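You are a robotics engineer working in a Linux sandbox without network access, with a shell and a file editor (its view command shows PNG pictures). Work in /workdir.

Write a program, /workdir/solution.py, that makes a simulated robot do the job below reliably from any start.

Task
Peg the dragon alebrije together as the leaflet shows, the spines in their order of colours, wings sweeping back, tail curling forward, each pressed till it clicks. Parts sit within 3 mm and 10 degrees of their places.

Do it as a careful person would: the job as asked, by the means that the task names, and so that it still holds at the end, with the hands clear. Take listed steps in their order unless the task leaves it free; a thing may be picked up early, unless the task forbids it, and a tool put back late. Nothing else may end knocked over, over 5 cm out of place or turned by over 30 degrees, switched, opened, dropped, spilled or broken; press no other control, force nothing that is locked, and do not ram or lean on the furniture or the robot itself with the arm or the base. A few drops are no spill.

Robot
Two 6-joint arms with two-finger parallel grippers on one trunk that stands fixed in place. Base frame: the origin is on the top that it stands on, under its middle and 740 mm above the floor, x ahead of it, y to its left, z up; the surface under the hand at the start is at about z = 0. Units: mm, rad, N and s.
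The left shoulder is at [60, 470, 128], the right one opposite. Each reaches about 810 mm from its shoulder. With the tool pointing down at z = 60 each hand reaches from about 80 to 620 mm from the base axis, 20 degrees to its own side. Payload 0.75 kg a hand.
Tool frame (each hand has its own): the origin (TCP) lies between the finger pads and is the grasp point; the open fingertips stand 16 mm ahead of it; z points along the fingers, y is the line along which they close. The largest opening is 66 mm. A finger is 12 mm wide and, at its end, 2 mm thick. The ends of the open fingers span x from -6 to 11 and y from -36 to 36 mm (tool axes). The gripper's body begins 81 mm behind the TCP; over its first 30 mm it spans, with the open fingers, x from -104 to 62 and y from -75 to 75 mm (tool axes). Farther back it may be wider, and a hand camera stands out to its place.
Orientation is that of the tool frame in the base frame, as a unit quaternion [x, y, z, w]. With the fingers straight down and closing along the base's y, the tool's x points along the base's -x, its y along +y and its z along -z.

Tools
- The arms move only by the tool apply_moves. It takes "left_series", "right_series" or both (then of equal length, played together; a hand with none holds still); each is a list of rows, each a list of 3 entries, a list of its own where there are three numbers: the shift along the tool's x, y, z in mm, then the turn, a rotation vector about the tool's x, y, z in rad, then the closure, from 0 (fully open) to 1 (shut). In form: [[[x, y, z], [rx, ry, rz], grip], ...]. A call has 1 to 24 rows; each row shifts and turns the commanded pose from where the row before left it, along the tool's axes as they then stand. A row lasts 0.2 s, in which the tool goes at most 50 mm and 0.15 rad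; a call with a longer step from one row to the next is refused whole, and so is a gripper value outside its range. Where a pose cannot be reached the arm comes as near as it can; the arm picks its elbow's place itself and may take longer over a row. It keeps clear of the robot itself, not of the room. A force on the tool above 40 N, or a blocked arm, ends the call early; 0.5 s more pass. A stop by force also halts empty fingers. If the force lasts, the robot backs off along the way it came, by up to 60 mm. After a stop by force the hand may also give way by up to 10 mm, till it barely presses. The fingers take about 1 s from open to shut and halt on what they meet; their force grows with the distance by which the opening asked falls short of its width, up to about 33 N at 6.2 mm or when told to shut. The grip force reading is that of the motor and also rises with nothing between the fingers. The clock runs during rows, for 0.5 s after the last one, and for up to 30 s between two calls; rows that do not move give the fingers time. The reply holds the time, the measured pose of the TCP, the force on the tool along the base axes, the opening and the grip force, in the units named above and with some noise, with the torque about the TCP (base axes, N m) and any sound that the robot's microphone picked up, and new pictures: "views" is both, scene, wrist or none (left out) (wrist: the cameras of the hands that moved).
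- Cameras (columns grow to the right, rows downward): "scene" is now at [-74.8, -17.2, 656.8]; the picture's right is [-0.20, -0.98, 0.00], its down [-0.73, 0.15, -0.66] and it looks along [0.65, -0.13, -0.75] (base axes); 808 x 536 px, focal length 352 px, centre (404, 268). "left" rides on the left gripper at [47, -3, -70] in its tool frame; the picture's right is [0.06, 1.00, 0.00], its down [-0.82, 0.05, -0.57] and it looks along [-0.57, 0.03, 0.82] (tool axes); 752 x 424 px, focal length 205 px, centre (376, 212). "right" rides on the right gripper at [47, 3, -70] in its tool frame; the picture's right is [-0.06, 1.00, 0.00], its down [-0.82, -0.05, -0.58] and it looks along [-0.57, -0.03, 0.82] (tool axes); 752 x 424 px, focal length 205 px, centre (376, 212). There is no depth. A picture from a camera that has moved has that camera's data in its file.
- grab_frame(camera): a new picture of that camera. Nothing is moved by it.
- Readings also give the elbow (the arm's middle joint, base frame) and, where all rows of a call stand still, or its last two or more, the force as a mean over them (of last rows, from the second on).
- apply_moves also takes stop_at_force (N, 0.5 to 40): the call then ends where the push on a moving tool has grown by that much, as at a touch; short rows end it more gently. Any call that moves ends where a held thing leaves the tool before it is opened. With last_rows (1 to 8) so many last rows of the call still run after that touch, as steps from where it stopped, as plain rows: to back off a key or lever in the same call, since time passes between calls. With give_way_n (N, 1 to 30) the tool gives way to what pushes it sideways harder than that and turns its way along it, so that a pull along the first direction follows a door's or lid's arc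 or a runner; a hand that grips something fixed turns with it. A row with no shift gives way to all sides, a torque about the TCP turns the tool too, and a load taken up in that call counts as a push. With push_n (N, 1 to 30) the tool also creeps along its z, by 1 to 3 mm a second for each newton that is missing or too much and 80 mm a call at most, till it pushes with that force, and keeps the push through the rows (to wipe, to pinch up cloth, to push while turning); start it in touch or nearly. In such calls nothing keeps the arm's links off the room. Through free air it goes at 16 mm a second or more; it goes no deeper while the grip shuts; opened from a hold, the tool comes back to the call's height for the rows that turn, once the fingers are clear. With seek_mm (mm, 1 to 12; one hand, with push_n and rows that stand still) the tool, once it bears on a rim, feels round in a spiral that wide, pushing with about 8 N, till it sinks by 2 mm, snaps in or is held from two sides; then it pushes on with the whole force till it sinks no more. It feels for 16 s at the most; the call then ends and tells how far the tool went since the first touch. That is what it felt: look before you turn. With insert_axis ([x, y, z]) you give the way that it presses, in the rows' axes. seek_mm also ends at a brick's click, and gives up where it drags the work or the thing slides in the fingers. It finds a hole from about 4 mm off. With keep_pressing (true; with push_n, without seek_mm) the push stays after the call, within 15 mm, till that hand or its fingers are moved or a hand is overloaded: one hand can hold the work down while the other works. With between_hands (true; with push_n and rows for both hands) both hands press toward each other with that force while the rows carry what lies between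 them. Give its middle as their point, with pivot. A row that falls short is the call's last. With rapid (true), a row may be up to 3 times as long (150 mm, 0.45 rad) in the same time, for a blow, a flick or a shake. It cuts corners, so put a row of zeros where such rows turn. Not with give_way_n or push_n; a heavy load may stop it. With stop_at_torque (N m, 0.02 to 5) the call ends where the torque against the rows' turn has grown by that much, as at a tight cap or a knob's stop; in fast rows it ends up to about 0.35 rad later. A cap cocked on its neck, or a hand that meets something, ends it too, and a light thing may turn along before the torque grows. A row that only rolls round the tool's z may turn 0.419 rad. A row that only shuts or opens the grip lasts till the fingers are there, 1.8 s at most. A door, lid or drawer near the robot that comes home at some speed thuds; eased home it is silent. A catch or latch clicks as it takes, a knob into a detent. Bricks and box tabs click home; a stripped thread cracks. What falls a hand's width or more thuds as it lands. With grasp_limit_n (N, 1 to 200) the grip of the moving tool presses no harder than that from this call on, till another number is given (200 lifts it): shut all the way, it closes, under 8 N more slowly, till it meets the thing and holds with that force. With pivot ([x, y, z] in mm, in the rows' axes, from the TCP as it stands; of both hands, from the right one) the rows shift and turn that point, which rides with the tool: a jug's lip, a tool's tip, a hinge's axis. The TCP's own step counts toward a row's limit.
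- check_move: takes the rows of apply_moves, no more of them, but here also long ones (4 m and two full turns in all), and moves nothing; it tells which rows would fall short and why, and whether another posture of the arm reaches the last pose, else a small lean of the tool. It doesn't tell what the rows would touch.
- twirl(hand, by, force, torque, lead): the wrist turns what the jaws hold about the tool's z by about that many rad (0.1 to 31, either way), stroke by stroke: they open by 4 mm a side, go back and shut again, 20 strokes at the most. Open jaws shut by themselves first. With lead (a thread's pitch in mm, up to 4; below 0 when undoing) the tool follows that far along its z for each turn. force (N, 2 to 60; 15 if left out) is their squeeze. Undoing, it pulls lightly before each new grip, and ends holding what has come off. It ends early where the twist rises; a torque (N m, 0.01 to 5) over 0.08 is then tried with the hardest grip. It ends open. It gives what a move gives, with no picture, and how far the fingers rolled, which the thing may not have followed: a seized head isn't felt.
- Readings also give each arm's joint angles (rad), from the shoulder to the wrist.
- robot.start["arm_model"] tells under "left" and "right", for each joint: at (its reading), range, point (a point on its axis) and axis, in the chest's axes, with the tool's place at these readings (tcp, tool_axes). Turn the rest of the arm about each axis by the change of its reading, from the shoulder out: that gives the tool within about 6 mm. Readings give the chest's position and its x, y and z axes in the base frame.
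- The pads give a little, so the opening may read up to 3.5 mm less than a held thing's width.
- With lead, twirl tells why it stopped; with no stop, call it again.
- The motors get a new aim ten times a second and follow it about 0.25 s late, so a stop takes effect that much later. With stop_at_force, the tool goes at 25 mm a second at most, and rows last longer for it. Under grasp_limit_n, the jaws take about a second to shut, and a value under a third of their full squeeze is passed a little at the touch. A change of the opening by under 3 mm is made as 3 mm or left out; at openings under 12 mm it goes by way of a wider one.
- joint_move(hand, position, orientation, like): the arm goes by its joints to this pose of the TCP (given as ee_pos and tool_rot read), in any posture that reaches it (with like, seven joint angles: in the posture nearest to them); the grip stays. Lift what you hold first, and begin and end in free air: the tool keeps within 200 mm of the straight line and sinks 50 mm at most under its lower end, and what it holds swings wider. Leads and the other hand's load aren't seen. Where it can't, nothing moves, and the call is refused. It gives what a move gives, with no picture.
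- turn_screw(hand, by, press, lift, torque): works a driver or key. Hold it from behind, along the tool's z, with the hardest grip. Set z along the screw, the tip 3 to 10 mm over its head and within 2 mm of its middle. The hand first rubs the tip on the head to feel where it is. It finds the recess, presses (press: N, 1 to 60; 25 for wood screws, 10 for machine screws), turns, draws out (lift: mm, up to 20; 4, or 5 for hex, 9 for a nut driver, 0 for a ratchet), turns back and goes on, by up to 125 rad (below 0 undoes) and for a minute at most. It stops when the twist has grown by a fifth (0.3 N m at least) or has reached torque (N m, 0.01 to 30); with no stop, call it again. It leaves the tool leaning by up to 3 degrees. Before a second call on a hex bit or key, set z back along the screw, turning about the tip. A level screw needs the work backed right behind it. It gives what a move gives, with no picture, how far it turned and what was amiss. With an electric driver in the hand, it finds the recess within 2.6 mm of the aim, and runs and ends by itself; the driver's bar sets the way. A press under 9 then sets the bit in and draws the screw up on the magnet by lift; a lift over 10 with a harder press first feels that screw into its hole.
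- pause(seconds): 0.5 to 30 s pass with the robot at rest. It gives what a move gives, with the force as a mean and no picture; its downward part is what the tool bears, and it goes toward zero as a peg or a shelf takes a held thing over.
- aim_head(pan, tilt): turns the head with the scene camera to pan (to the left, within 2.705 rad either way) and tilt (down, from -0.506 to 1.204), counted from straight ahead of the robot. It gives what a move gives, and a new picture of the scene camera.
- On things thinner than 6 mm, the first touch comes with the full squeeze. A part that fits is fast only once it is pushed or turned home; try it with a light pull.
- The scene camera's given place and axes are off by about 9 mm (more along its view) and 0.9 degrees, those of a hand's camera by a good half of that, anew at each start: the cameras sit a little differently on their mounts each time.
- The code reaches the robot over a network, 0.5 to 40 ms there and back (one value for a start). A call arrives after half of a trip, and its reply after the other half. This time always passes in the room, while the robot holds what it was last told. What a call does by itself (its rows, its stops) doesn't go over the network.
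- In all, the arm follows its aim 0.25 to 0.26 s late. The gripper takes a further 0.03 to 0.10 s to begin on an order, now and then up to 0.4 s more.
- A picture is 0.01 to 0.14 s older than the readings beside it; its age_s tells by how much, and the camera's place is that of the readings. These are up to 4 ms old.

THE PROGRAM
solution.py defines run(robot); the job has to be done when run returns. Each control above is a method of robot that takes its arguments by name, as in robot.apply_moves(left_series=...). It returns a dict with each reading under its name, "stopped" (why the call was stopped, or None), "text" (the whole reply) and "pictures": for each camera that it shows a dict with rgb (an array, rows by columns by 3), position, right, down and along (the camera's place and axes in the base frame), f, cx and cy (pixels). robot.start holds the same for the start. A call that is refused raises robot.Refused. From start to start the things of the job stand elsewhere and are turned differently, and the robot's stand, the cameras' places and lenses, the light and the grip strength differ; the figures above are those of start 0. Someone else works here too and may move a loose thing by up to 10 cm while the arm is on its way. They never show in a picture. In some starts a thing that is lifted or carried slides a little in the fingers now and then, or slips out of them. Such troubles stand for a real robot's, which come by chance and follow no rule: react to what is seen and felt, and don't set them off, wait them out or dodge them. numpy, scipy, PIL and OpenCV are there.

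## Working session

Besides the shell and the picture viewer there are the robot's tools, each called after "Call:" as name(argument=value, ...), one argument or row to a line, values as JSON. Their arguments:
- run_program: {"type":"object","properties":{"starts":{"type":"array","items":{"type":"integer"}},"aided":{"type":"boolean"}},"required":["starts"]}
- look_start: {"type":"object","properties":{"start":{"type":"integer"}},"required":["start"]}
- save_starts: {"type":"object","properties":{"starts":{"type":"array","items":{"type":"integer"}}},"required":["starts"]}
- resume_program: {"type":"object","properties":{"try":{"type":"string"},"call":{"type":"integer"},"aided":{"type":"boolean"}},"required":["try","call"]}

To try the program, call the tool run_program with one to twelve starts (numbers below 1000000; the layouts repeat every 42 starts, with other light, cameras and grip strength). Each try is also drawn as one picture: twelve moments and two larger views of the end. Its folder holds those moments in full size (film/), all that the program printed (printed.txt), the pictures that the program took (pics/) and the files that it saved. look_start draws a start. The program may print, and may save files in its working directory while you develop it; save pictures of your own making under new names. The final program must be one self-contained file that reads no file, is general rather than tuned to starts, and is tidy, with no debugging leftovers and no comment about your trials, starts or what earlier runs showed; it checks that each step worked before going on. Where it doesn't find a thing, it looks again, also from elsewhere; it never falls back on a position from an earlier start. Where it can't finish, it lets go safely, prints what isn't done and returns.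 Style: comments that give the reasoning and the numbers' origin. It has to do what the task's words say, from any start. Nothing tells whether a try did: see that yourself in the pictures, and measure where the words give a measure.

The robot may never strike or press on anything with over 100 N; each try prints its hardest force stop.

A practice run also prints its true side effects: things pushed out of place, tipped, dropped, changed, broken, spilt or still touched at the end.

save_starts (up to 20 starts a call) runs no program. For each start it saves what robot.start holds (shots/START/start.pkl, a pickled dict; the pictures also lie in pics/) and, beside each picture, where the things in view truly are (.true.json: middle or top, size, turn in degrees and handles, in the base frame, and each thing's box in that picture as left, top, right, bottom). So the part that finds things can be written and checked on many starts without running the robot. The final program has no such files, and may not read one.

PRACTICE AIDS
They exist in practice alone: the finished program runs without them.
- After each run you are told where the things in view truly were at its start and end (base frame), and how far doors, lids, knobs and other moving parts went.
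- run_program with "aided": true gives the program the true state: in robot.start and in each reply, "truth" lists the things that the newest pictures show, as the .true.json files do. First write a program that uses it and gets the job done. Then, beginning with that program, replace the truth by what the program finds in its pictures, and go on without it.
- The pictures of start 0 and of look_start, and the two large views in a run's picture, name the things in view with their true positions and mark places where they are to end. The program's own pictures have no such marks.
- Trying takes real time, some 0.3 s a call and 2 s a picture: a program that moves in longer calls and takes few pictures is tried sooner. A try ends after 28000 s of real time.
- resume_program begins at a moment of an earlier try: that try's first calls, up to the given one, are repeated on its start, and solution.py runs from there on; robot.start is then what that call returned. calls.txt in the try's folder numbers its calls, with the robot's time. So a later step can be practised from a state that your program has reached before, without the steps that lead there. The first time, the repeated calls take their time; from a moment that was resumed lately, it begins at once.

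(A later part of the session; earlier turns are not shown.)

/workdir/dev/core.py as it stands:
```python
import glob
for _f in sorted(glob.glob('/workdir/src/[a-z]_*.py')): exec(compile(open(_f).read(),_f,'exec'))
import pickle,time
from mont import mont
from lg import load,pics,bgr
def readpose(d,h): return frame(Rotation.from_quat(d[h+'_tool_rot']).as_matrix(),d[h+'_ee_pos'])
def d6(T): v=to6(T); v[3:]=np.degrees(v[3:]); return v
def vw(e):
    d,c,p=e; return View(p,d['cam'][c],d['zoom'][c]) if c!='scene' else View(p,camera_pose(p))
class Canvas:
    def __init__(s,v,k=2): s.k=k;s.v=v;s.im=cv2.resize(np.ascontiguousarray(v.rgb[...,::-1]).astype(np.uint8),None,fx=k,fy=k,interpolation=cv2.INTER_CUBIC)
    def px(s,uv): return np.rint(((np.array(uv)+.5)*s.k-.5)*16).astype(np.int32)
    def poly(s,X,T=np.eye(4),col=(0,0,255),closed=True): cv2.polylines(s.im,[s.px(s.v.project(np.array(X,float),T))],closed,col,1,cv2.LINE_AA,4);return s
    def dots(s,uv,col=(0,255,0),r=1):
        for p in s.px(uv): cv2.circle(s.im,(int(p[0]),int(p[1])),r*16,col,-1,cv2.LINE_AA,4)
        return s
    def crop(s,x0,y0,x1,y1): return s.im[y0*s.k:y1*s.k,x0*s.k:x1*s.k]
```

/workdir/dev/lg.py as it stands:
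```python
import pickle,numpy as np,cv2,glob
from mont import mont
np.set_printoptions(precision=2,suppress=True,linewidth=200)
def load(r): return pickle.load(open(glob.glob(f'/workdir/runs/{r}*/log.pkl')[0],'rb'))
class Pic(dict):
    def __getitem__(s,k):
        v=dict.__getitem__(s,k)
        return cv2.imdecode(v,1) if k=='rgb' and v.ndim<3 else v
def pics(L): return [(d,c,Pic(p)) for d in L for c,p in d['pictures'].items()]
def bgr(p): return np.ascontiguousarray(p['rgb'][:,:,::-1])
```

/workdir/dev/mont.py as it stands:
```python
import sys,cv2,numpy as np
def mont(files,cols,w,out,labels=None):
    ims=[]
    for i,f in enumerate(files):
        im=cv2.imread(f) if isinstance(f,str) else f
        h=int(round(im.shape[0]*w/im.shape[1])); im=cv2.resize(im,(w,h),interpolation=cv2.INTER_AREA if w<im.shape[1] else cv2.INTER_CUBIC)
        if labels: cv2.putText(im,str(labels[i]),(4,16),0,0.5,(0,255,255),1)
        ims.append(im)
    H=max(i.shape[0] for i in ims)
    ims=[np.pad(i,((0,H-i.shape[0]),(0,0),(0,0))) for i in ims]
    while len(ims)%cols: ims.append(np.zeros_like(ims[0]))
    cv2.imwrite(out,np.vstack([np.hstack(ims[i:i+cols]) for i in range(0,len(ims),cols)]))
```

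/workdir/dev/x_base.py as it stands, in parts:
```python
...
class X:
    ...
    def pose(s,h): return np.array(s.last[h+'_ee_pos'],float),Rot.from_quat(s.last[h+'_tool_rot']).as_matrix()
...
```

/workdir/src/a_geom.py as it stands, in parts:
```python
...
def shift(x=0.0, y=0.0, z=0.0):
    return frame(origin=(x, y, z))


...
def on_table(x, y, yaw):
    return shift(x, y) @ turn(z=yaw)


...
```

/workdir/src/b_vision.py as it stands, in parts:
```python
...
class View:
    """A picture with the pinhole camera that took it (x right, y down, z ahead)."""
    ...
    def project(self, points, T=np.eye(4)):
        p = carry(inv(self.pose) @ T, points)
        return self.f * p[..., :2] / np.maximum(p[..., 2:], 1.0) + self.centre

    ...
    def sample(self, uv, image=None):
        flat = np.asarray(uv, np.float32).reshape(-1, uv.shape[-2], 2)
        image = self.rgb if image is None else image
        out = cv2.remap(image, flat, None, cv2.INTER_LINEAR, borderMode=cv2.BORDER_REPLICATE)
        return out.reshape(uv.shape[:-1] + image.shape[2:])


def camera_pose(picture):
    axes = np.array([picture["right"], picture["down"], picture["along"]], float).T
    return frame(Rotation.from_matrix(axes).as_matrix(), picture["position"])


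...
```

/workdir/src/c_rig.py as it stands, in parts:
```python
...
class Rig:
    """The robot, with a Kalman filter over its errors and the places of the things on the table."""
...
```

Call:
run_program(
  starts=[0,1,2,4,5,8,9,10,14,15,21,36],
  aided=true,
)

```text
start 0: the program ran to its end; ended at 7 s after 3 calls; force stops 0; side effects: none; picture: runs/030_start0/film.png
truly, at the start (base frame, mm): dragon body middle [364.0, -81.0, 62.0], turned 84.0 degrees; red spine middle [256.0, 303.0, 28.0], turned -65.0 degrees; orange spine middle [212.0, 256.0, 31.0], turned -65.0 degrees; yellow spine middle [298.0, 213.0, 34.0], turned -65.0 degrees; green spine middle [254.0, 165.0, 35.0], turned -65.0 degrees; blue spine middle [191.0, 301.0, 34.0], turned -65.0 degrees; purple spine middle [277.0, 258.0, 31.0], turned -65.0 degrees; pink spine middle [233.0, 210.0, 28.0], turned -65.0 degrees; white horn middle [274.0, -416.0, 34.0], turned -75.0 degrees; yellow ear middle [247.0, -319.0, 39.0], turned -75.0 degrees; orange wing middle [295.0, -340.0, 56.0], turned -75.0 degrees; white horn middle [287.0, -464.0, 34.0], turned -75.0 degrees; yellow ear middle [261.0, -367.0, 39.0], turned -75.0 degrees; orange wing middle [333.0, -329.0, 56.0], turned -75.0 degrees; green tail middle [348.0, -439.0, 63.0], turned -75.0 degrees; wing drying board middle [301.0, -382.0, 9.0], turned -75.0 degrees
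truly, at the end (base frame, mm): dragon body middle [364.0, -81.0, 62.0], turned 84.0 degrees; red spine middle [256.0, 303.0, 28.0], turned -65.0 degrees; orange spine middle [212.0, 256.0, 31.0], turned -65.0 degrees; yellow spine middle [298.0, 213.0, 34.0], turned -65.0 degrees; green spine middle [254.0, 165.0, 35.0], turned -65.0 degrees; blue spine middle [191.0, 301.0, 34.0], turned -65.0 degrees; purple spine middle [277.0, 258.0, 31.0], turned -65.0 degrees; pink spine middle [233.0, 210.0, 28.0], turned -65.0 degrees; white horn middle [274.0, -416.0, 34.0], turned -75.0 degrees; yellow ear middle [247.0, -319.0, 39.0], turned -75.0 degrees; orange wing middle [295.0, -340.0, 56.0], turned -75.0 degrees; white horn middle [287.0, -464.0, 34.0], turned -75.0 degrees; yellow ear middle [261.0, -367.0, 39.0], turned -75.0 degrees; orange wing middle [333.0, -329.0, 56.0], turned -75.0 degrees; green tail middle [348.0, -439.0, 63.0], turned -75.0 degrees; wing drying board middle [301.0, -382.0, 9.0], turned -75.0 degrees

start 1: the program ran to its end; ended at 7 s after 3 calls; force stops 0; side effects: none; picture: runs/030_start1/film.png
truly, at the start (base frame, mm): dragon body middle [179.0, 27.0, 62.0], turned -81.0 degrees; red spine middle [268.0, 387.0, 28.0], turned -92.0 degrees; orange spine middle [207.0, 364.0, 31.0], turned -92.0 degrees; yellow spine middle [265.0, 287.0, 34.0], turned -92.0 degrees; green spine middle [204.0, 264.0, 35.0], turned -92.0 degrees; blue spine middle [209.0, 414.0, 34.0], turned -92.0 degrees; purple spine middle [266.0, 337.0, 31.0], turned -92.0 degrees; pink spine middle [205.0, 314.0, 28.0], turned -92.0 degrees; white horn middle [434.0, -317.0, 34.0], turned -68.0 degrees; yellow ear middle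 [396.0, -225.0, 39.0], turned -68.0 degrees; orange wing middle [445.0, -240.0, 56.0], turned -68.0 degrees; white horn middle [453.0, -364.0, 34.0], turned -68.0 degrees; yellow ear middle [415.0, -271.0, 39.0], turned -68.0 degrees; orange wing middle [482.0, -224.0, 56.0], turned -68.0 degrees; green tail middle [510.0, -332.0, 63.0], turned -68.0 degrees; spine drying board middle [236.0, 338.0, 9.0], turned -92.0 degrees
truly, at the end (base frame, mm): dragon body middle [179.0, 27.0, 62.0], turned -81.0 degrees; red spine middle [268.0, 387.0, 28.0], turned -92.0 degrees; orange spine middle [207.0, 364.0, 31.0], turned -92.0 degrees; yellow spine middle [265.0, 287.0, 34.0], turned -92.0 degrees; green spine middle [204.0, 264.0, 35.0], turned -92.0 degrees; blue spine middle [209.0, 414.0, 34.0], turned -92.0 degrees; purple spine middle [266.0, 337.0, 31.0], turned -92.0 degrees; pink spine middle [205.0, 314.0, 28.0], turned -92.0 degrees; white horn middle [434.0, -317.0, 34.0], turned -68.0 degrees; yellow ear middle [396.0, -225.0, 39.0], turned -68.0 degrees; orange wing middle [445.0, -240.0, 56.0], turned -68.0 degrees; white horn middle [453.0, -364.0, 34.0], turned -68.0 degrees; yellow ear middle [415.0, -271.0, 39.0], turned -68.0 degrees; orange wing middle [482.0, -224.0, 56.0], turned -68.0 degrees; green tail middle [510.0, -332.0, 63.0], turned -68.0 degrees; spine drying board middle [236.0, 338.0, 9.0], turned -92.0 degrees

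start 2: the program ran to its end; ended at 4 s after 3 calls; force stops 0; side effects: none; picture: runs/030_start2/film.png
truly, at the start (base frame, mm): dragon body middle [203.0, -167.0, 62.0], turned 176.0 degrees; red spine middle [314.0, 269.0, 28.0], turned -76.0 degrees; orange spine middle [262.0, 231.0, 31.0], turned -76.0 degrees; yellow spine middle [338.0, 172.0, 34.0], turned -76.0 degrees; green spine middle [286.0, 133.0, 35.0], turned -76.0 degrees; blue spine middle [250.0, 279.0, 34.0], turned -76.0 degrees; purple spine middle [326.0, 221.0, 31.0], turned -76.0 degrees; pink spine middle [274.0, 182.0, 28.0], turned -76.0 degrees; white horn middle [279.0, -418.0, 34.0], turned -74.0 degrees; yellow ear middle [251.0, -322.0, 39.0], turned -74.0 degrees; orange wing middle [299.0, -342.0, 56.0], turned -74.0 degrees; white horn middle [292.0, -466.0, 34.0], turned -74.0 degrees; yellow ear middle [265.0, -370.0, 39.0], turned -74.0 degrees; orange wing middle [337.0, -331.0, 56.0], turned -74.0 degrees; green tail middle [353.0, -441.0, 63.0], turned -74.0 degrees; wing drying board middle [305.0, -384.0, 9.0], turned -74.0 degrees
truly, at the end (base frame, mm): dragon body middle [203.0, -167.0, 62.0], turned 176.0 degrees; red spine middle [314.0, 269.0, 28.0], turned -76.0 degrees; orange spine middle [262.0, 231.0, 31.0], turned -76.0 degrees; yellow spine middle [338.0, 172.0, 34.0], turned -76.0 degrees; green spine middle [286.0, 133.0, 35.0], turned -76.0 degrees; blue spine middle [250.0, 279.0, 34.0], turned -76.0 degrees; purple spine middle [326.0, 221.0, 31.0], turned -76.0 degrees; pink spine middle [274.0, 182.0, 28.0], turned -76.0 degrees; white horn middle [279.0, -418.0, 34.0], turned -74.0 degrees; yellow ear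 middle [251.0, -322.0, 39.0], turned -74.0 degrees; orange wing middle [299.0, -342.0, 56.0], turned -74.0 degrees; white horn middle [292.0, -466.0, 34.0], turned -74.0 degrees; yellow ear middle [265.0, -370.0, 39.0], turned -74.0 degrees; orange wing middle [337.0, -331.0, 56.0], turned -74.0 degrees; green tail middle [353.0, -441.0, 63.0], turned -74.0 degrees; wing drying board middle [305.0, -384.0, 9.0], turned -74.0 degrees

start 4: the program ran to its end; ended at 7 s after 3 calls; force stops 0; side effects: none; picture: runs/030_start4/film.png
truly, at the start (base frame, mm): dragon body middle [240.0, 33.0, 62.0], turned 144.0 degrees; red spine middle [294.0, 367.0, 28.0], turned -119.0 degrees; orange spine middle [229.0, 374.0, 31.0], turned -119.0 degrees; yellow spine middle [245.0, 279.0, 34.0], turned -119.0 degrees; green spine middle [181.0, 286.0, 35.0], turned -119.0 degrees; blue spine middle [253.0, 418.0, 34.0], turned -119.0 degrees; purple spine middle [269.0, 323.0, 31.0], turned -119.0 degrees; pink spine middle [205.0, 330.0, 28.0], turned -119.0 degrees; white horn middle [246.0, -330.0, 34.0], turned -105.0 degrees; yellow ear middle [272.0, -233.0, 39.0], turned -105.0 degrees; orange wing middle [302.0, -275.0, 56.0], turned -105.0 degrees; white horn middle [233.0, -378.0, 34.0], turned -105.0 degrees; yellow ear middle [259.0, -282.0, 39.0], turned -105.0 degrees; orange wing middle [341.0, -285.0, 56.0], turned -105.0 degrees; green tail middle [298.0, -388.0, 63.0], turned -105.0 degrees; leaflet middle [543.0, 118.0, 133.0], turned -96.0 degrees
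truly, at the end (base frame, mm): dragon body middle [240.0, 33.0, 62.0], turned 144.0 degrees; red spine middle [294.0, 367.0, 28.0], turned -119.0 degrees; orange spine middle [229.0, 374.0, 31.0], turned -119.0 degrees; yellow spine middle [245.0, 279.0, 34.0], turned -119.0 degrees; green spine middle [181.0, 286.0, 35.0], turned -119.0 degrees; blue spine middle [253.0, 418.0, 34.0], turned -119.0 degrees; purple spine middle [269.0, 323.0, 31.0], turned -119.0 degrees; pink spine middle [205.0, 330.0, 28.0], turned -119.0 degrees; white horn middle [246.0, -330.0, 34.0], turned -105.0 degrees; yellow ear middle [272.0, -233.0, 39.0], turned -105.0 degrees; orange wing middle [302.0, -275.0, 56.0], turned -105.0 degrees; white horn middle [233.0, -378.0, 34.0], turned -105.0 degrees; yellow ear middle [259.0, -282.0, 39.0], turned -105.0 degrees; orange wing middle [341.0, -285.0, 56.0], turned -105.0 degrees; green tail middle [298.0, -388.0, 63.0], turned -105.0 degrees; spine drying board middle [243.0, 337.0, 9.0], turned -119.0 degrees

start 5: the program ran to its end; ended at 7 s after 3 calls; force stops 0; side effects: none; picture: runs/030_start5/film.png
truly, at the start (base frame, mm): dragon body middle [291.0, -23.0, 62.0], turned 79.0 degrees; red spine middle [270.0, 381.0, 28.0], turned -105.0 degrees; orange spine middle [206.0, 372.0, 31.0], turned -105.0 degrees; yellow spine middle [245.0, 284.0, 34.0], turned -105.0 degrees; green spine middle [181.0, 275.0, 35.0], turned -105.0 degrees; blue spine middle [219.0, 420.0, 34.0], turned -105.0 degrees; purple spine middle [258.0, 333.0, 31.0], turned -105.0 degrees; pink spine middle [194.0, 323.0, 28.0], turned -105.0 degrees; white horn middle [224.0, -388.0, 34.0], turned -67.0 degrees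; yellow ear middle [186.0, -296.0, 39.0], turned -67.0 degrees; orange wing middle [235.0, -311.0, 56.0], turned -67.0 degrees; white horn middle [244.0, -435.0, 34.0], turned -67.0 degrees; yellow ear middle [205.0, -342.0, 39.0], turned -67.0 degrees; orange wing middle [272.0, -295.0, 56.0], turned -67.0 degrees; green tail middle [301.0, -402.0, 63.0], turned -67.0 degrees; wing drying board middle [247.0, -352.0, 9.0], turned -67.0 degrees
truly, at the end (base frame, mm): dragon body middle [291.0, -23.0, 62.0], turned 79.0 degrees; red spine middle [270.0, 381.0, 28.0], turned -105.0 degrees; orange spine middle [206.0, 372.0, 31.0], turned -105.0 degrees; yellow spine middle [245.0, 284.0, 34.0], turned -105.0 degrees; green spine middle [181.0, 275.0, 35.0], turned -105.0 degrees; blue spine middle [219.0, 420.0, 34.0], turned -105.0 degrees; purple spine middle [258.0, 333.0, 31.0], turned -105.0 degrees; pink spine middle [194.0, 323.0, 28.0], turned -105.0 degrees; white horn middle [224.0, -388.0, 34.0], turned -67.0 degrees; yellow ear middle [186.0, -296.0, 39.0], turned -67.0 degrees; orange wing middle [235.0, -311.0, 56.0], turned -67.0 degrees; white horn middle [244.0, -435.0, 34.0], turned -67.0 degrees; yellow ear middle [205.0, -342.0, 39.0], turned -67.0 degrees; orange wing middle [272.0, -295.0, 56.0], turned -67.0 degrees; green tail middle [301.0, -402.0, 63.0], turned -67.0 degrees; wing drying board middle [247.0, -352.0, 9.0], turned -67.0 degrees

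start 8: the program ran to its end; ended at 4 s after 3 calls; force stops 0; side effects: none; picture: runs/030_start8/film.png
truly, at the start (base frame, mm): dragon body middle [276.0, -155.0, 62.0], turned -14.0 degrees; red spine middle [255.0, 257.0, 28.0], turned -93.0 degrees; orange spine middle [194.0, 235.0, 31.0], turned -93.0 degrees; yellow spine middle [250.0, 157.0, 34.0], turned -93.0 degrees; green spine middle [189.0, 135.0, 35.0], turned -93.0 degrees; blue spine middle [196.0, 285.0, 34.0], turned -93.0 degrees; purple spine middle [252.0, 207.0, 31.0], turned -93.0 degrees; pink spine middle [191.0, 185.0, 28.0], turned -93.0 degrees; white horn middle [374.0, -435.0, 34.0], turned -55.0 degrees; yellow ear middle [316.0, -353.0, 39.0], turned -55.0 degrees; orange wing middle [368.0, -356.0, 56.0], turned -55.0 degrees; white horn middle [403.0, -476.0, 34.0], turned -55.0 degrees; yellow ear middle [345.0, -394.0, 39.0], turned -55.0 degrees; orange wing middle [400.0, -333.0, 56.0], turned -55.0 degrees; green tail middle [451.0, -432.0, 63.0], turned -55.0 degrees; wing drying board middle [388.0, -394.0, 9.0], turned -55.0 degrees
truly, at the end (base frame, mm): dragon body middle [276.0, -155.0, 62.0], turned -14.0 degrees; red spine middle [255.0, 257.0, 28.0], turned -93.0 degrees; orange spine middle [194.0, 235.0, 31.0], turned -93.0 degrees; yellow spine middle [250.0, 157.0, 34.0], turned -93.0 degrees; green spine middle [189.0, 135.0, 35.0], turned -93.0 degrees; blue spine middle [196.0, 285.0, 34.0], turned -93.0 degrees; purple spine middle [252.0, 207.0, 31.0], turned -93.0 degrees; pink spine middle [191.0, 185.0, 28.0], turned -93.0 degrees; white horn middle [374.0, -435.0, 34.0], turned -55.0 degrees; yellow ear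 middle [316.0, -353.0, 39.0], turned -55.0 degrees; orange wing middle [368.0, -356.0, 56.0], turned -55.0 degrees; white horn middle [403.0, -476.0, 34.0], turned -55.0 degrees; yellow ear middle [345.0, -394.0, 39.0], turned -55.0 degrees; orange wing middle [400.0, -333.0, 56.0], turned -55.0 degrees; green tail middle [451.0, -432.0, 63.0], turned -55.0 degrees; wing drying board middle [388.0, -394.0, 9.0], turned -55.0 degrees

start 9: the program ran to its end; ended at 7 s after 3 calls; force stops 0; side effects: none; picture: runs/030_start9/film.png
truly, at the start (base frame, mm): dragon body middle [219.0, -46.0, 62.0], turned 51.0 degrees; red spine middle [432.0, 322.0, 28.0], turned -99.0 degrees; orange spine middle [369.0, 306.0, 31.0], turned -99.0 degrees; yellow spine middle [417.0, 223.0, 34.0], turned -99.0 degrees; green spine middle [354.0, 207.0, 35.0], turned -99.0 degrees; blue spine middle [377.0, 356.0, 34.0], turned -99.0 degrees; purple spine middle [425.0, 272.0, 31.0], turned -99.0 degrees; pink spine middle [361.0, 257.0, 28.0], turned -99.0 degrees; white horn middle [239.0, -401.0, 34.0], turned -95.0 degrees; yellow ear middle [248.0, -302.0, 39.0], turned -95.0 degrees; orange wing middle [285.0, -337.0, 56.0], turned -95.0 degrees; white horn middle [235.0, -451.0, 34.0], turned -95.0 degrees; yellow ear middle [244.0, -352.0, 39.0], turned -95.0 degrees; orange wing middle [325.0, -341.0, 56.0], turned -95.0 degrees; green tail middle [300.0, -449.0, 63.0], turned -95.0 degrees; spine drying board middle [395.0, 277.0, 9.0], turned -99.0 degrees
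truly, at the end (base frame, mm): dragon body middle [219.0, -46.0, 62.0], turned 51.0 degrees; red spine middle [432.0, 322.0, 28.0], turned -99.0 degrees; orange spine middle [369.0, 306.0, 31.0], turned -99.0 degrees; yellow spine middle [417.0, 223.0, 34.0], turned -99.0 degrees; green spine middle [354.0, 207.0, 35.0], turned -99.0 degrees; blue spine middle [377.0, 356.0, 34.0], turned -99.0 degrees; purple spine middle [425.0, 272.0, 31.0], turned -99.0 degrees; pink spine middle [361.0, 257.0, 28.0], turned -99.0 degrees; white horn middle [239.0, -401.0, 34.0], turned -95.0 degrees; yellow ear middle [248.0, -302.0, 39.0], turned -95.0 degrees; orange wing middle [285.0, -337.0, 56.0], turned -95.0 degrees; white horn middle [235.0, -451.0, 34.0], turned -95.0 degrees; yellow ear middle [244.0, -352.0, 39.0], turned -95.0 degrees; orange wing middle [325.0, -341.0, 56.0], turned -95.0 degrees; green tail middle [300.0, -449.0, 63.0], turned -95.0 degrees; wing drying board middle [276.0, -380.0, 9.0], turned -95.0 degrees

start 10: the program ran to its end; ended at 7 s after 3 calls; force stops 0; side effects: none; picture: runs/030_start10/film.png
truly, at the start (base frame, mm): dragon body middle [292.0, -106.0, 62.0], turned 74.0 degrees; red spine middle [225.0, 263.0, 28.0], turned -106.0 degrees; orange spine middle [161.0, 256.0, 31.0], turned -106.0 degrees; yellow spine middle [197.0, 167.0, 34.0], turned -106.0 degrees; green spine middle [132.0, 160.0, 35.0], turned -106.0 degrees; blue spine middle [175.0, 304.0, 34.0], turned -106.0 degrees; purple spine middle [211.0, 215.0, 31.0], turned -106.0 degrees; pink spine middle [147.0, 208.0, 28.0], turned -106.0 degrees; white horn middle [262.0, -420.0, 34.0], turned -126.0 degrees; yellow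 ear middle [321.0, -339.0, 39.0], turned -126.0 degrees; orange wing middle [334.0, -389.0, 56.0], turned -126.0 degrees; white horn middle [232.0, -460.0, 34.0], turned -126.0 degrees; yellow ear middle [291.0, -380.0, 39.0], turned -126.0 degrees; orange wing middle [366.0, -413.0, 56.0], turned -126.0 degrees; green tail middle [289.0, -492.0, 63.0], turned -126.0 degrees; wing drying board middle [305.0, -420.0, 9.0], turned -126.0 degrees
truly, at the end (base frame, mm): dragon body middle [292.0, -106.0, 62.0], turned 74.0 degrees; red spine middle [225.0, 263.0, 28.0], turned -106.0 degrees; orange spine middle [161.0, 256.0, 31.0], turned -106.0 degrees; yellow spine middle [197.0, 167.0, 34.0], turned -106.0 degrees; green spine middle [132.0, 160.0, 35.0], turned -106.0 degrees; blue spine middle [175.0, 304.0, 34.0], turned -106.0 degrees; purple spine middle [211.0, 215.0, 31.0], turned -106.0 degrees; pink spine middle [147.0, 208.0, 28.0], turned -106.0 degrees; white horn middle [262.0, -420.0, 34.0], turned -126.0 degrees; yellow ear middle [321.0, -339.0, 39.0], turned -126.0 degrees; orange wing middle [334.0, -389.0, 56.0], turned -126.0 degrees; white horn middle [232.0, -460.0, 34.0], turned -126.0 degrees; yellow ear middle [291.0, -380.0, 39.0], turned -126.0 degrees; orange wing middle [366.0, -413.0, 56.0], turned -126.0 degrees; green tail middle [289.0, -492.0, 63.0], turned -126.0 degrees; wing drying board middle [305.0, -420.0, 9.0], turned -126.0 degrees

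start 14: the program ran to its end; ended at 7 s after 3 calls; force stops 0; side effects: none; picture: runs/030_start14/film.png
truly, at the start (base frame, mm): dragon body middle [305.0, -84.0, 62.0], turned 157.0 degrees; red spine middle [250.0, 279.0, 28.0], turned -93.0 degrees; orange spine middle [189.0, 257.0, 31.0], turned -93.0 degrees; yellow spine middle [245.0, 179.0, 34.0], turned -93.0 degrees; green spine middle [183.0, 157.0, 35.0], turned -93.0 degrees; blue spine middle [191.0, 307.0, 34.0], turned -93.0 degrees; purple spine middle [247.0, 229.0, 31.0], turned -93.0 degrees; pink spine middle [186.0, 207.0, 28.0], turned -93.0 degrees; white horn middle [335.0, -446.0, 34.0], turned -118.0 degrees; yellow ear middle [382.0, -357.0, 39.0], turned -118.0 degrees; orange wing middle [402.0, -405.0, 56.0], turned -118.0 degrees; white horn middle [311.0, -490.0, 34.0], turned -118.0 degrees; yellow ear middle [358.0, -401.0, 39.0], turned -118.0 degrees; orange wing middle [437.0, -423.0, 56.0], turned -118.0 degrees; green tail middle [372.0, -513.0, 63.0], turned -118.0 degrees; spine drying board middle [217.0, 230.0, 9.0], turned -93.0 degrees
truly, at the end (base frame, mm): dragon body middle [305.0, -84.0, 62.0], turned 157.0 degrees; red spine middle [250.0, 279.0, 28.0], turned -93.0 degrees; orange spine middle [189.0, 257.0, 31.0], turned -93.0 degrees; yellow spine middle [245.0, 179.0, 34.0], turned -93.0 degrees; green spine middle [183.0, 157.0, 35.0], turned -93.0 degrees; blue spine middle [191.0, 307.0, 34.0], turned -93.0 degrees; purple spine middle [247.0, 229.0, 31.0], turned -93.0 degrees; pink spine middle [186.0, 207.0, 28.0], turned -93.0 degrees; white horn middle [335.0, -446.0, 34.0], turned -118.0 degrees; yellow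 ear middle [382.0, -357.0, 39.0], turned -118.0 degrees; orange wing middle [402.0, -405.0, 56.0], turned -118.0 degrees; white horn middle [311.0, -490.0, 34.0], turned -118.0 degrees; yellow ear middle [358.0, -401.0, 39.0], turned -118.0 degrees; orange wing middle [437.0, -423.0, 56.0], turned -118.0 degrees; green tail middle [372.0, -513.0, 63.0], turned -118.0 degrees; wing drying board middle [377.0, -440.0, 9.0], turned -118.0 degrees

start 15: the program ran to its end; ended at 7 s after 3 calls; force stops 0; side effects: none; picture: runs/030_start15/film.png
truly, at the start (base frame, mm): dragon body middle [174.0, -52.0, 62.0], turned 106.0 degrees; red spine middle [291.0, 293.0, 28.0], turned -109.0 degrees; orange spine middle [226.0, 289.0, 31.0], turned -109.0 degrees; yellow spine middle [259.0, 199.0, 34.0], turned -109.0 degrees; green spine middle [194.0, 194.0, 35.0], turned -109.0 degrees; blue spine middle [242.0, 336.0, 34.0], turned -109.0 degrees; purple spine middle [275.0, 246.0, 31.0], turned -109.0 degrees; pink spine middle [210.0, 241.0, 28.0], turned -109.0 degrees; white horn middle [293.0, -418.0, 34.0], turned -93.0 degrees; yellow ear middle [299.0, -318.0, 39.0], turned -93.0 degrees; orange wing middle [337.0, -352.0, 56.0], turned -93.0 degrees; white horn middle [290.0, -468.0, 34.0], turned -93.0 degrees; yellow ear middle [296.0, -368.0, 39.0], turned -93.0 degrees; orange wing middle [377.0, -355.0, 56.0], turned -93.0 degrees; green tail middle [355.0, -464.0, 63.0], turned -93.0 degrees; leaflet middle [479.0, -39.0, 133.0], turned -86.0 degrees
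truly, at the end (base frame, mm): dragon body middle [174.0, -52.0, 62.0], turned 106.0 degrees; red spine middle [291.0, 293.0, 28.0], turned -109.0 degrees; orange spine middle [226.0, 289.0, 31.0], turned -109.0 degrees; yellow spine middle [259.0, 199.0, 34.0], turned -109.0 degrees; green spine middle [194.0, 194.0, 35.0], turned -109.0 degrees; blue spine middle [242.0, 336.0, 34.0], turned -109.0 degrees; purple spine middle [275.0, 246.0, 31.0], turned -109.0 degrees; pink spine middle [210.0, 241.0, 28.0], turned -109.0 degrees; white horn middle [293.0, -418.0, 34.0], turned -93.0 degrees; yellow ear middle [299.0, -318.0, 39.0], turned -93.0 degrees; orange wing middle [337.0, -352.0, 56.0], turned -93.0 degrees; white horn middle [290.0, -468.0, 34.0], turned -93.0 degrees; yellow ear middle [296.0, -368.0, 39.0], turned -93.0 degrees; orange wing middle [377.0, -355.0, 56.0], turned -93.0 degrees; green tail middle [355.0, -464.0, 63.0], turned -93.0 degrees; wing drying board middle [329.0, -395.0, 9.0], turned -93.0 degrees

start 21: the program ran to its end; ended at 7 s after 3 calls; force stops 0; side effects: none; picture: runs/030_start21/film.png
truly, at the start (base frame, mm): dragon body middle [228.0, 88.0, 62.0], turned -131.0 degrees; red spine middle [322.0, 462.0, 28.0], turned -90.0 degrees; orange spine middle [262.0, 438.0, 31.0], turned -90.0 degrees; yellow spine middle [322.0, 362.0, 34.0], turned -90.0 degrees; green spine middle [261.0, 338.0, 35.0], turned -90.0 degrees; blue spine middle [263.0, 488.0, 34.0], turned -90.0 degrees; purple spine middle [322.0, 412.0, 31.0], turned -90.0 degrees; pink spine middle [262.0, 388.0, 28.0], turned -90.0 degrees; white horn middle [369.0, -312.0, 34.0], turned -69.0 degrees; yellow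 ear middle [333.0, -219.0, 39.0], turned -69.0 degrees; orange wing middle [382.0, -234.0, 56.0], turned -69.0 degrees; white horn middle [387.0, -359.0, 34.0], turned -69.0 degrees; yellow ear middle [351.0, -265.0, 39.0], turned -69.0 degrees; orange wing middle [419.0, -220.0, 56.0], turned -69.0 degrees; green tail middle [445.0, -328.0, 63.0], turned -69.0 degrees; spine drying board middle [292.0, 413.0, 9.0], turned -90.0 degrees
truly, at the end (base frame, mm): dragon body middle [228.0, 88.0, 62.0], turned -131.0 degrees; red spine middle [322.0, 462.0, 28.0], turned -90.0 degrees; orange spine middle [262.0, 438.0, 31.0], turned -90.0 degrees; yellow spine middle [322.0, 362.0, 34.0], turned -90.0 degrees; green spine middle [261.0, 338.0, 35.0], turned -90.0 degrees; blue spine middle [263.0, 488.0, 34.0], turned -90.0 degrees; purple spine middle [322.0, 412.0, 31.0], turned -90.0 degrees; pink spine middle [262.0, 388.0, 28.0], turned -90.0 degrees; white horn middle [369.0, -312.0, 34.0], turned -69.0 degrees; yellow ear middle [333.0, -219.0, 39.0], turned -69.0 degrees; orange wing middle [382.0, -234.0, 56.0], turned -69.0 degrees; white horn middle [387.0, -359.0, 34.0], turned -69.0 degrees; yellow ear middle [351.0, -265.0, 39.0], turned -69.0 degrees; orange wing middle [419.0, -220.0, 56.0], turned -69.0 degrees; green tail middle [445.0, -328.0, 63.0], turned -69.0 degrees; spine drying board middle [292.0, 413.0, 9.0], turned -90.0 degrees

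start 36: the program ran to its end; ended at 7 s after 3 calls; force stops 0; side effects: none; picture: runs/030_start36/film.png
truly, at the start (base frame, mm): dragon body middle [239.0, -75.0, 62.0], turned -4.0 degrees; red spine middle [504.0, 242.0, 28.0], turned -120.0 degrees; orange spine middle [439.0, 251.0, 31.0], turned -120.0 degrees; yellow spine middle [453.0, 156.0, 34.0], turned -120.0 degrees; green spine middle [389.0, 164.0, 35.0], turned -120.0 degrees; blue spine middle [465.0, 294.0, 34.0], turned -120.0 degrees; purple spine middle [478.0, 199.0, 31.0], turned -120.0 degrees; pink spine middle [414.0, 207.0, 28.0], turned -120.0 degrees; white horn middle [270.0, -496.0, 34.0], turned -76.0 degrees; yellow ear middle [246.0, -399.0, 39.0], turned -76.0 degrees; orange wing middle [292.0, -420.0, 56.0], turned -76.0 degrees; white horn middle [282.0, -544.0, 34.0], turned -76.0 degrees; yellow ear middle [258.0, -447.0, 39.0], turned -76.0 degrees; orange wing middle [331.0, -411.0, 56.0], turned -76.0 degrees; green tail middle [343.0, -521.0, 63.0], turned -76.0 degrees; spine drying board middle [453.0, 214.0, 9.0], turned -120.0 degrees
truly, at the end (base frame, mm): dragon body middle [239.0, -75.0, 62.0], turned -4.0 degrees; red spine middle [504.0, 242.0, 28.0], turned -120.0 degrees; orange spine middle [439.0, 251.0, 31.0], turned -120.0 degrees; yellow spine middle [453.0, 156.0, 34.0], turned -120.0 degrees; green spine middle [389.0, 164.0, 35.0], turned -120.0 degrees; blue spine middle [465.0, 294.0, 34.0], turned -120.0 degrees; purple spine middle [478.0, 199.0, 31.0], turned -120.0 degrees; pink spine middle [414.0, 207.0, 28.0], turned -120.0 degrees; white horn middle [270.0, -496.0, 34.0], turned -76.0 degrees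; yellow ear middle [246.0, -399.0, 39.0], turned -76.0 degrees; orange wing middle [292.0, -420.0, 56.0], turned -76.0 degrees; white horn middle [282.0, -544.0, 34.0], turned -76.0 degrees; yellow ear middle [258.0, -447.0, 39.0], turned -76.0 degrees; orange wing middle [331.0, -411.0, 56.0], turned -76.0 degrees; green tail middle [343.0, -521.0, 63.0], turned -76.0 degrees; wing drying board middle [298.0, -463.0, 9.0], turned -76.0 degrees
```

```bash
cd /workdir; cd dev; python3 - <<'E'
from core import *
import glob
ims=[];lab=[]
for f in sorted(glob.glob('/workdir/runs/030*/log.pkl')):
    L=pickle.load(open(f,'rb'));P=pics(L);ims.append(bgr(P[-1][2])[20:480,60:748]);lab.append(f.split('/')[3])
mont(ims,3,560,'/workdir/tmp/m.png',lab)
print(L[-1].keys(),[t['name'] for t in L[-1]['truth']])
E
```

```text
dict_keys(['stopped', 'text', 'time', 'left_ee_pos', 'left_tool_rot', 'left_force', 'left_ft_torque', 'left_grip_width', 'left_finger_force', 'left_joint angles', 'left_elbow', 'right_ee_pos', 'right_tool_rot', 'right_force', 'right_ft_torque', 'right_grip_width', 'right_finger_force', 'right_joint angles', 'right_elbow', 'chest position', 'chest axes', 'head pan, tilt', 'truth', 'call', 'n', 'kw', 'pictures', 'cam', 'tool', 'zoom', 'state', 'cmd0', 'rows']) ['dragon body', 'red spine', 'orange spine', 'yellow spine', 'green spine', 'blue spine', 'purple spine', 'pink spine', 'white horn', 'yellow ear', 'orange wing', 'white horn', 'yellow ear', 'orange wing', 'green tail', 'wing drying board']
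```

View /workdir/tmp/m.png

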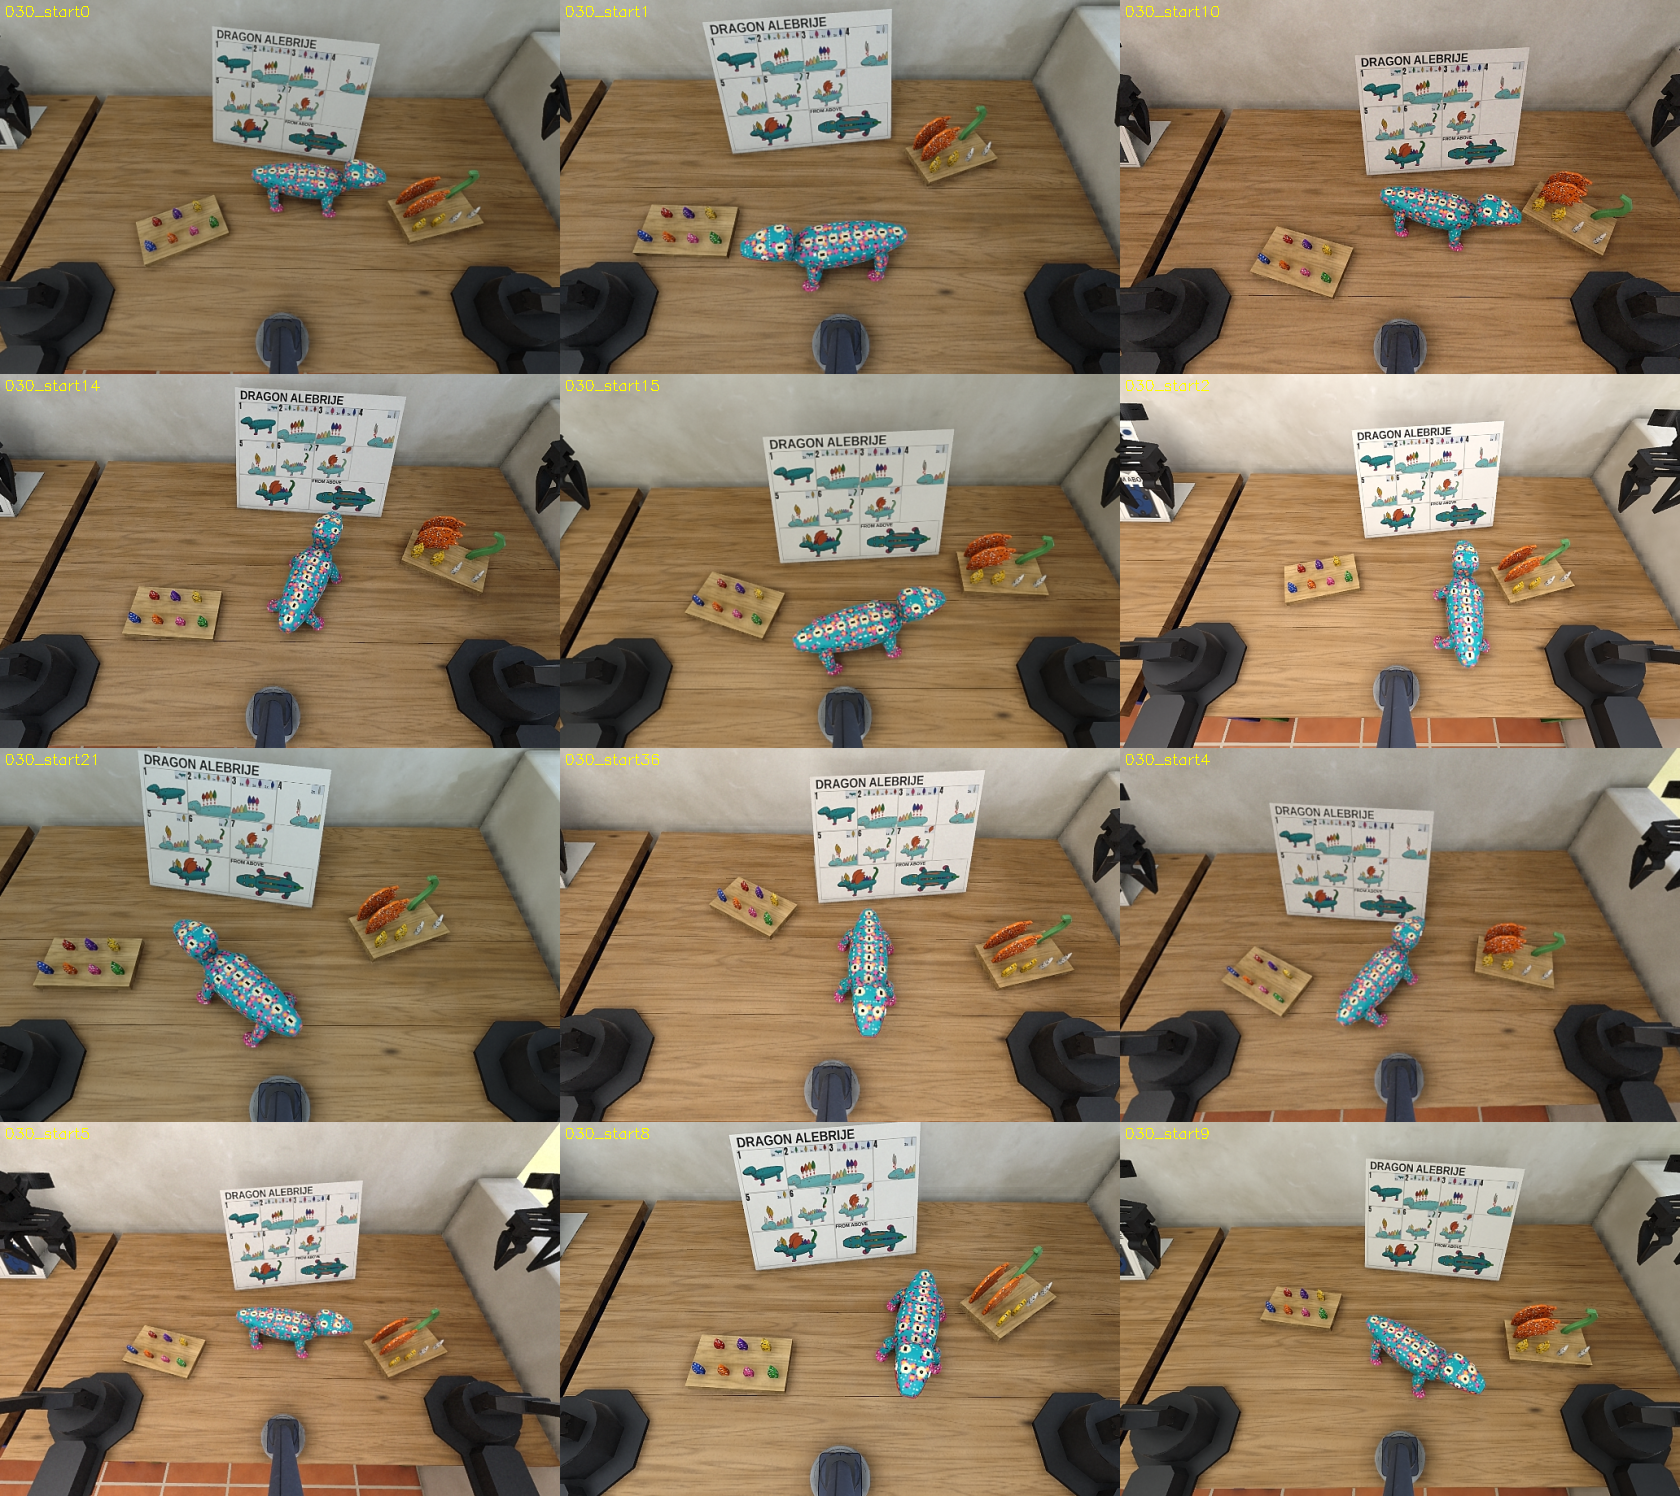

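```bash
cd /workdir/dev; cat > ds.py <<'E'
from core import *
import glob,json
def truth_places(TT):
    g=lambda n:([t for t in TT if t['name']==n] or [None])[0];P={}
    for k,n,o in(('dragon','dragon body',(0,0)),('left board','purple spine',(0,-30)),('right board','green tail',(-67.3,-30)),('leaflet','leaflet',(0,0))):
        t=g(n)
        if t: P[k]=on_table(*t['centre'][:2],np.radians(t['yaw']))@shift(*o)
    return P
def start_truth(s):
    return truth_places(sum([json.load(open(f'/workdir/shots/{s}/pics/000_{c}.true.json'))['things'] for c in('scene','left','right')],[]))
def parked():
    for f in sorted(glob.glob('/workdir/runs/030*/log.pkl')):
        s=int(f.split('/')[3].split('start')[1]);yield s,vw(pics(pickle.load(open(f,'rb')))[-1]),start_truth(s)
def firsts(n=60):
    for s in range(n):
        p=pickle.load(open(f'/workdir/shots/{s}/start.pkl','rb'))['pictures']['scene'];yield s,View(p,camera_pose(p)),start_truth(s)
E
python3 - <<'E'
from ds import *
ims=[]
for s,v,P in parked():
    x,y=np.meshgrid(np.arange(100,500,5.),np.arange(-500,500,5.));c=v.sample(v.project(np.stack([x,y,0*x],-1)))
    wood=np.median(np.log(c.reshape(-1,3)+8),0);L=np.log(v.rgb+8)-wood
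    Y=cv2.GaussianBlur(L@np.array([-0.62,1,-0.38],np.float32),(0,0),1)
    print(s,(np.exp(wood)-8).round(),round(v.f),v.pose[:3,3],'leaflet' in P)
    if s in(0,15,21,5,2,10):
        ims.append(np.clip(128+Y*1500,0,255).astype(np.uint8)[120:420,130:700,None].repeat(3,2))
mont(ims,3,570,'/workdir/tmp/m.png')
E
```

```text
0 [126. 102.  69.] 352 [-83.4  -0.  644. ] False
1 [130. 104.  70.] 400 [-83.4  -0.1 644. ] False
10 [147. 109.  72.] 367 [-83.5   0.  644. ] False
14 [141. 112.  77.] 370 [-83.5  -0.1 643.8] False
15 [138. 107.  68.] 366 [-83.4   0.1 644.1] True
2 [185. 144.  99.] 328 [-83.6   0.1 643.9] False
21 [128. 106.  71.] 413 [-83.3   0.  644.1] False
36 [165. 130.  89.] 376 [-83.3   0.1 644.2] False
4 [143. 110.  73.] 327 [-83.5  -0.1 643.9] True
5 [159. 122.  82.] 305 [-83.5  -0.2 643.9] False
8 [160. 129.  90.] 404 [-83.4   0.1 644. ] False
9 [149. 116.  74.] 346 [-83.4   0.1 644. ] False
```

View /workdir/tmp/m.png

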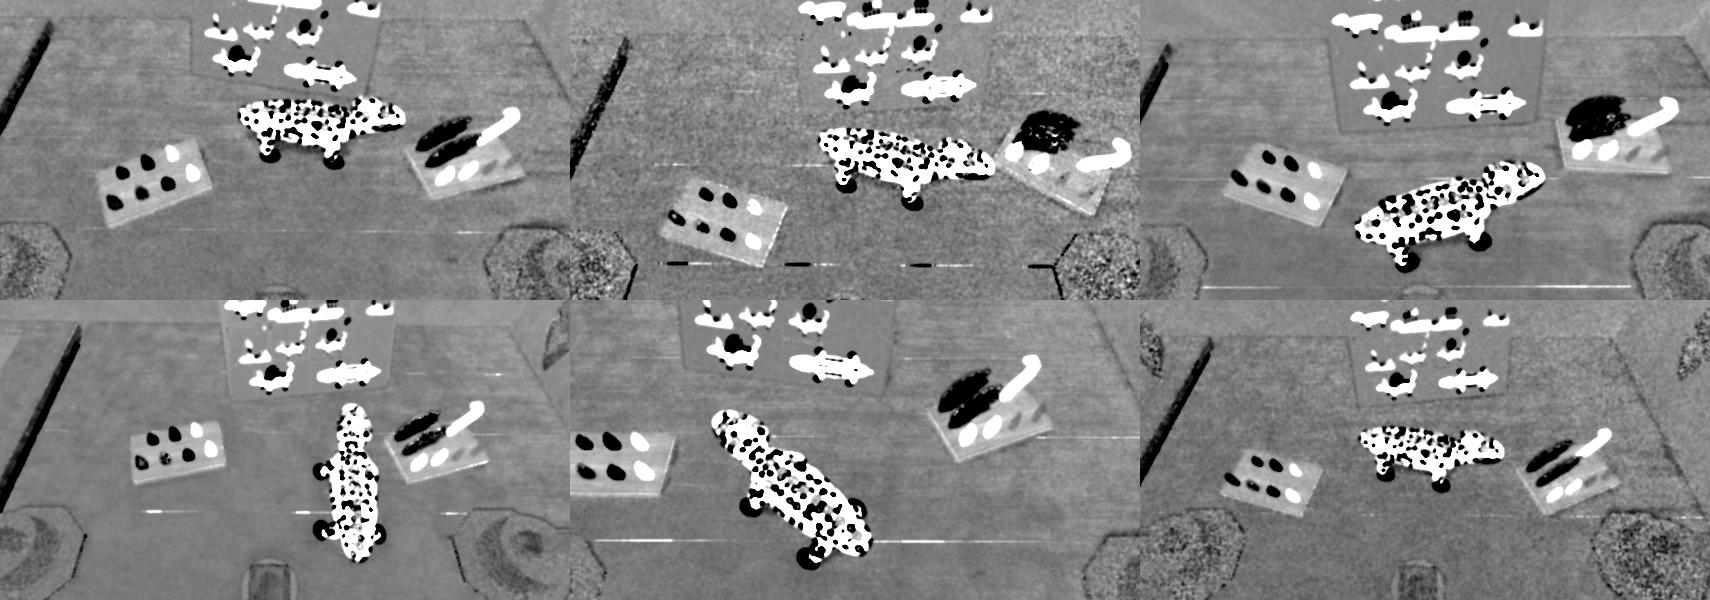

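```bash
cd /workdir/dev; python3 - <<'E'
from ds import *
SP=[(-50,30),(-25,-30),(50,30),(75,-30),(-75,-30),(0,30),(25,-30)]
def show(n,c): c=np.median(c.reshape(-1,3),0);print(n,c.round(),(c/c.sum()).round(2),end=' | ')
for run,idx,thing in(('023',2,'left board'),('025',2,'left board'),('025',7,'right board'),('029',7,'right board')):
    P=pics(load(run))
    if idx>=len(P): continue
    e=P[idx];v=vw(e);B=on_table(*P[min(idx+2,len(P)-1)][0]['state'][Rig.THINGS[thing]])
    print(run,e[1])
    pts=[(n,(x,y,18+12)) for n,(x,y) in zip('roygbpk',SP)] if thing[0]=='l' else [('ear',(-75,-35,45)),('ear',(-25,-35,45)),('horn',(25,-35,35)),('wing',(-50,5,70)),('tail',(65,30,55))]
    for n,p in pts+[('board',(10,0,18)),('table',(0,-100,0))]:
        uv=v.project(np.array(p,float),B)+np.stack(np.meshgrid(np.arange(-2,3),np.arange(-2,3)),-1);show(n,v.sample(uv))
    print()
P=pics(load('023'));a=P[2];P=pics(load('025'))
mont([bgr(a[2]),bgr(P[7][2])],2,752,'/workdir/tmp/m.png')
E
```

```text
023 left
r [143.  56.  37.] [0.61 0.24 0.16] | o [162.  63.  11.] [0.69 0.27 0.05] | y [163. 129.  65.] [0.46 0.36 0.18] | g [ 95. 121.  65.] [0.34 0.43 0.23] | b [124. 137. 177.] [0.28 0.31 0.4 ] | p [117.  83. 112.] [0.38 0.26 0.36] | k [193. 136. 122.] [0.43 0.3  0.27] | board [181. 146.  96.] [0.43 0.34 0.23] | table [190. 155. 113.] [0.41 0.34 0.25] | 
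025 left
r [200. 118. 108.] [0.47 0.28 0.25] | o [183. 100.  65.] [0.53 0.29 0.19] | y [163. 123.  62.] [0.47 0.35 0.18] | g [ 68. 108.  54.] [0.29 0.47 0.24] | b [ 90.  92. 138.] [0.28 0.29 0.43] | p [102.  78. 104.] [0.36 0.27 0.37] | k [173.  66.  89.] [0.53 0.2  0.27] | board [194. 161. 111.] [0.42 0.35 0.24] | table [199. 164. 126.] [0.41 0.34 0.26] | 
025 right
ear [143. 102.  38.] [0.51 0.36 0.13] | ear [138.  95.  32.] [0.52 0.36 0.12] | horn [142. 128. 110.] [0.37 0.34 0.29] | wing [228. 148.  84.] [0.5  0.32 0.18] | tail [103. 158.  96.] [0.29 0.44 0.27] | board [190. 101.  44.] [0.57 0.3  0.13] | table [165. 136.  97.] [0.41 0.34 0.24] | 
029 right
ear [186. 147.  23.] [0.52 0.41 0.06] | ear [148. 110.  23.] [0.53 0.39 0.08] | horn [141. 131. 117.] [0.36 0.34 0.3 ] | wing [194. 109.  58.] [0.54 0.3  0.16] | tail [ 78. 118.  70.] [0.29 0.44 0.26] | board [149. 120.  79.] [0.43 0.35 0.23] | table [136. 107.  76.] [0.43 0.34 0.24] | 
```

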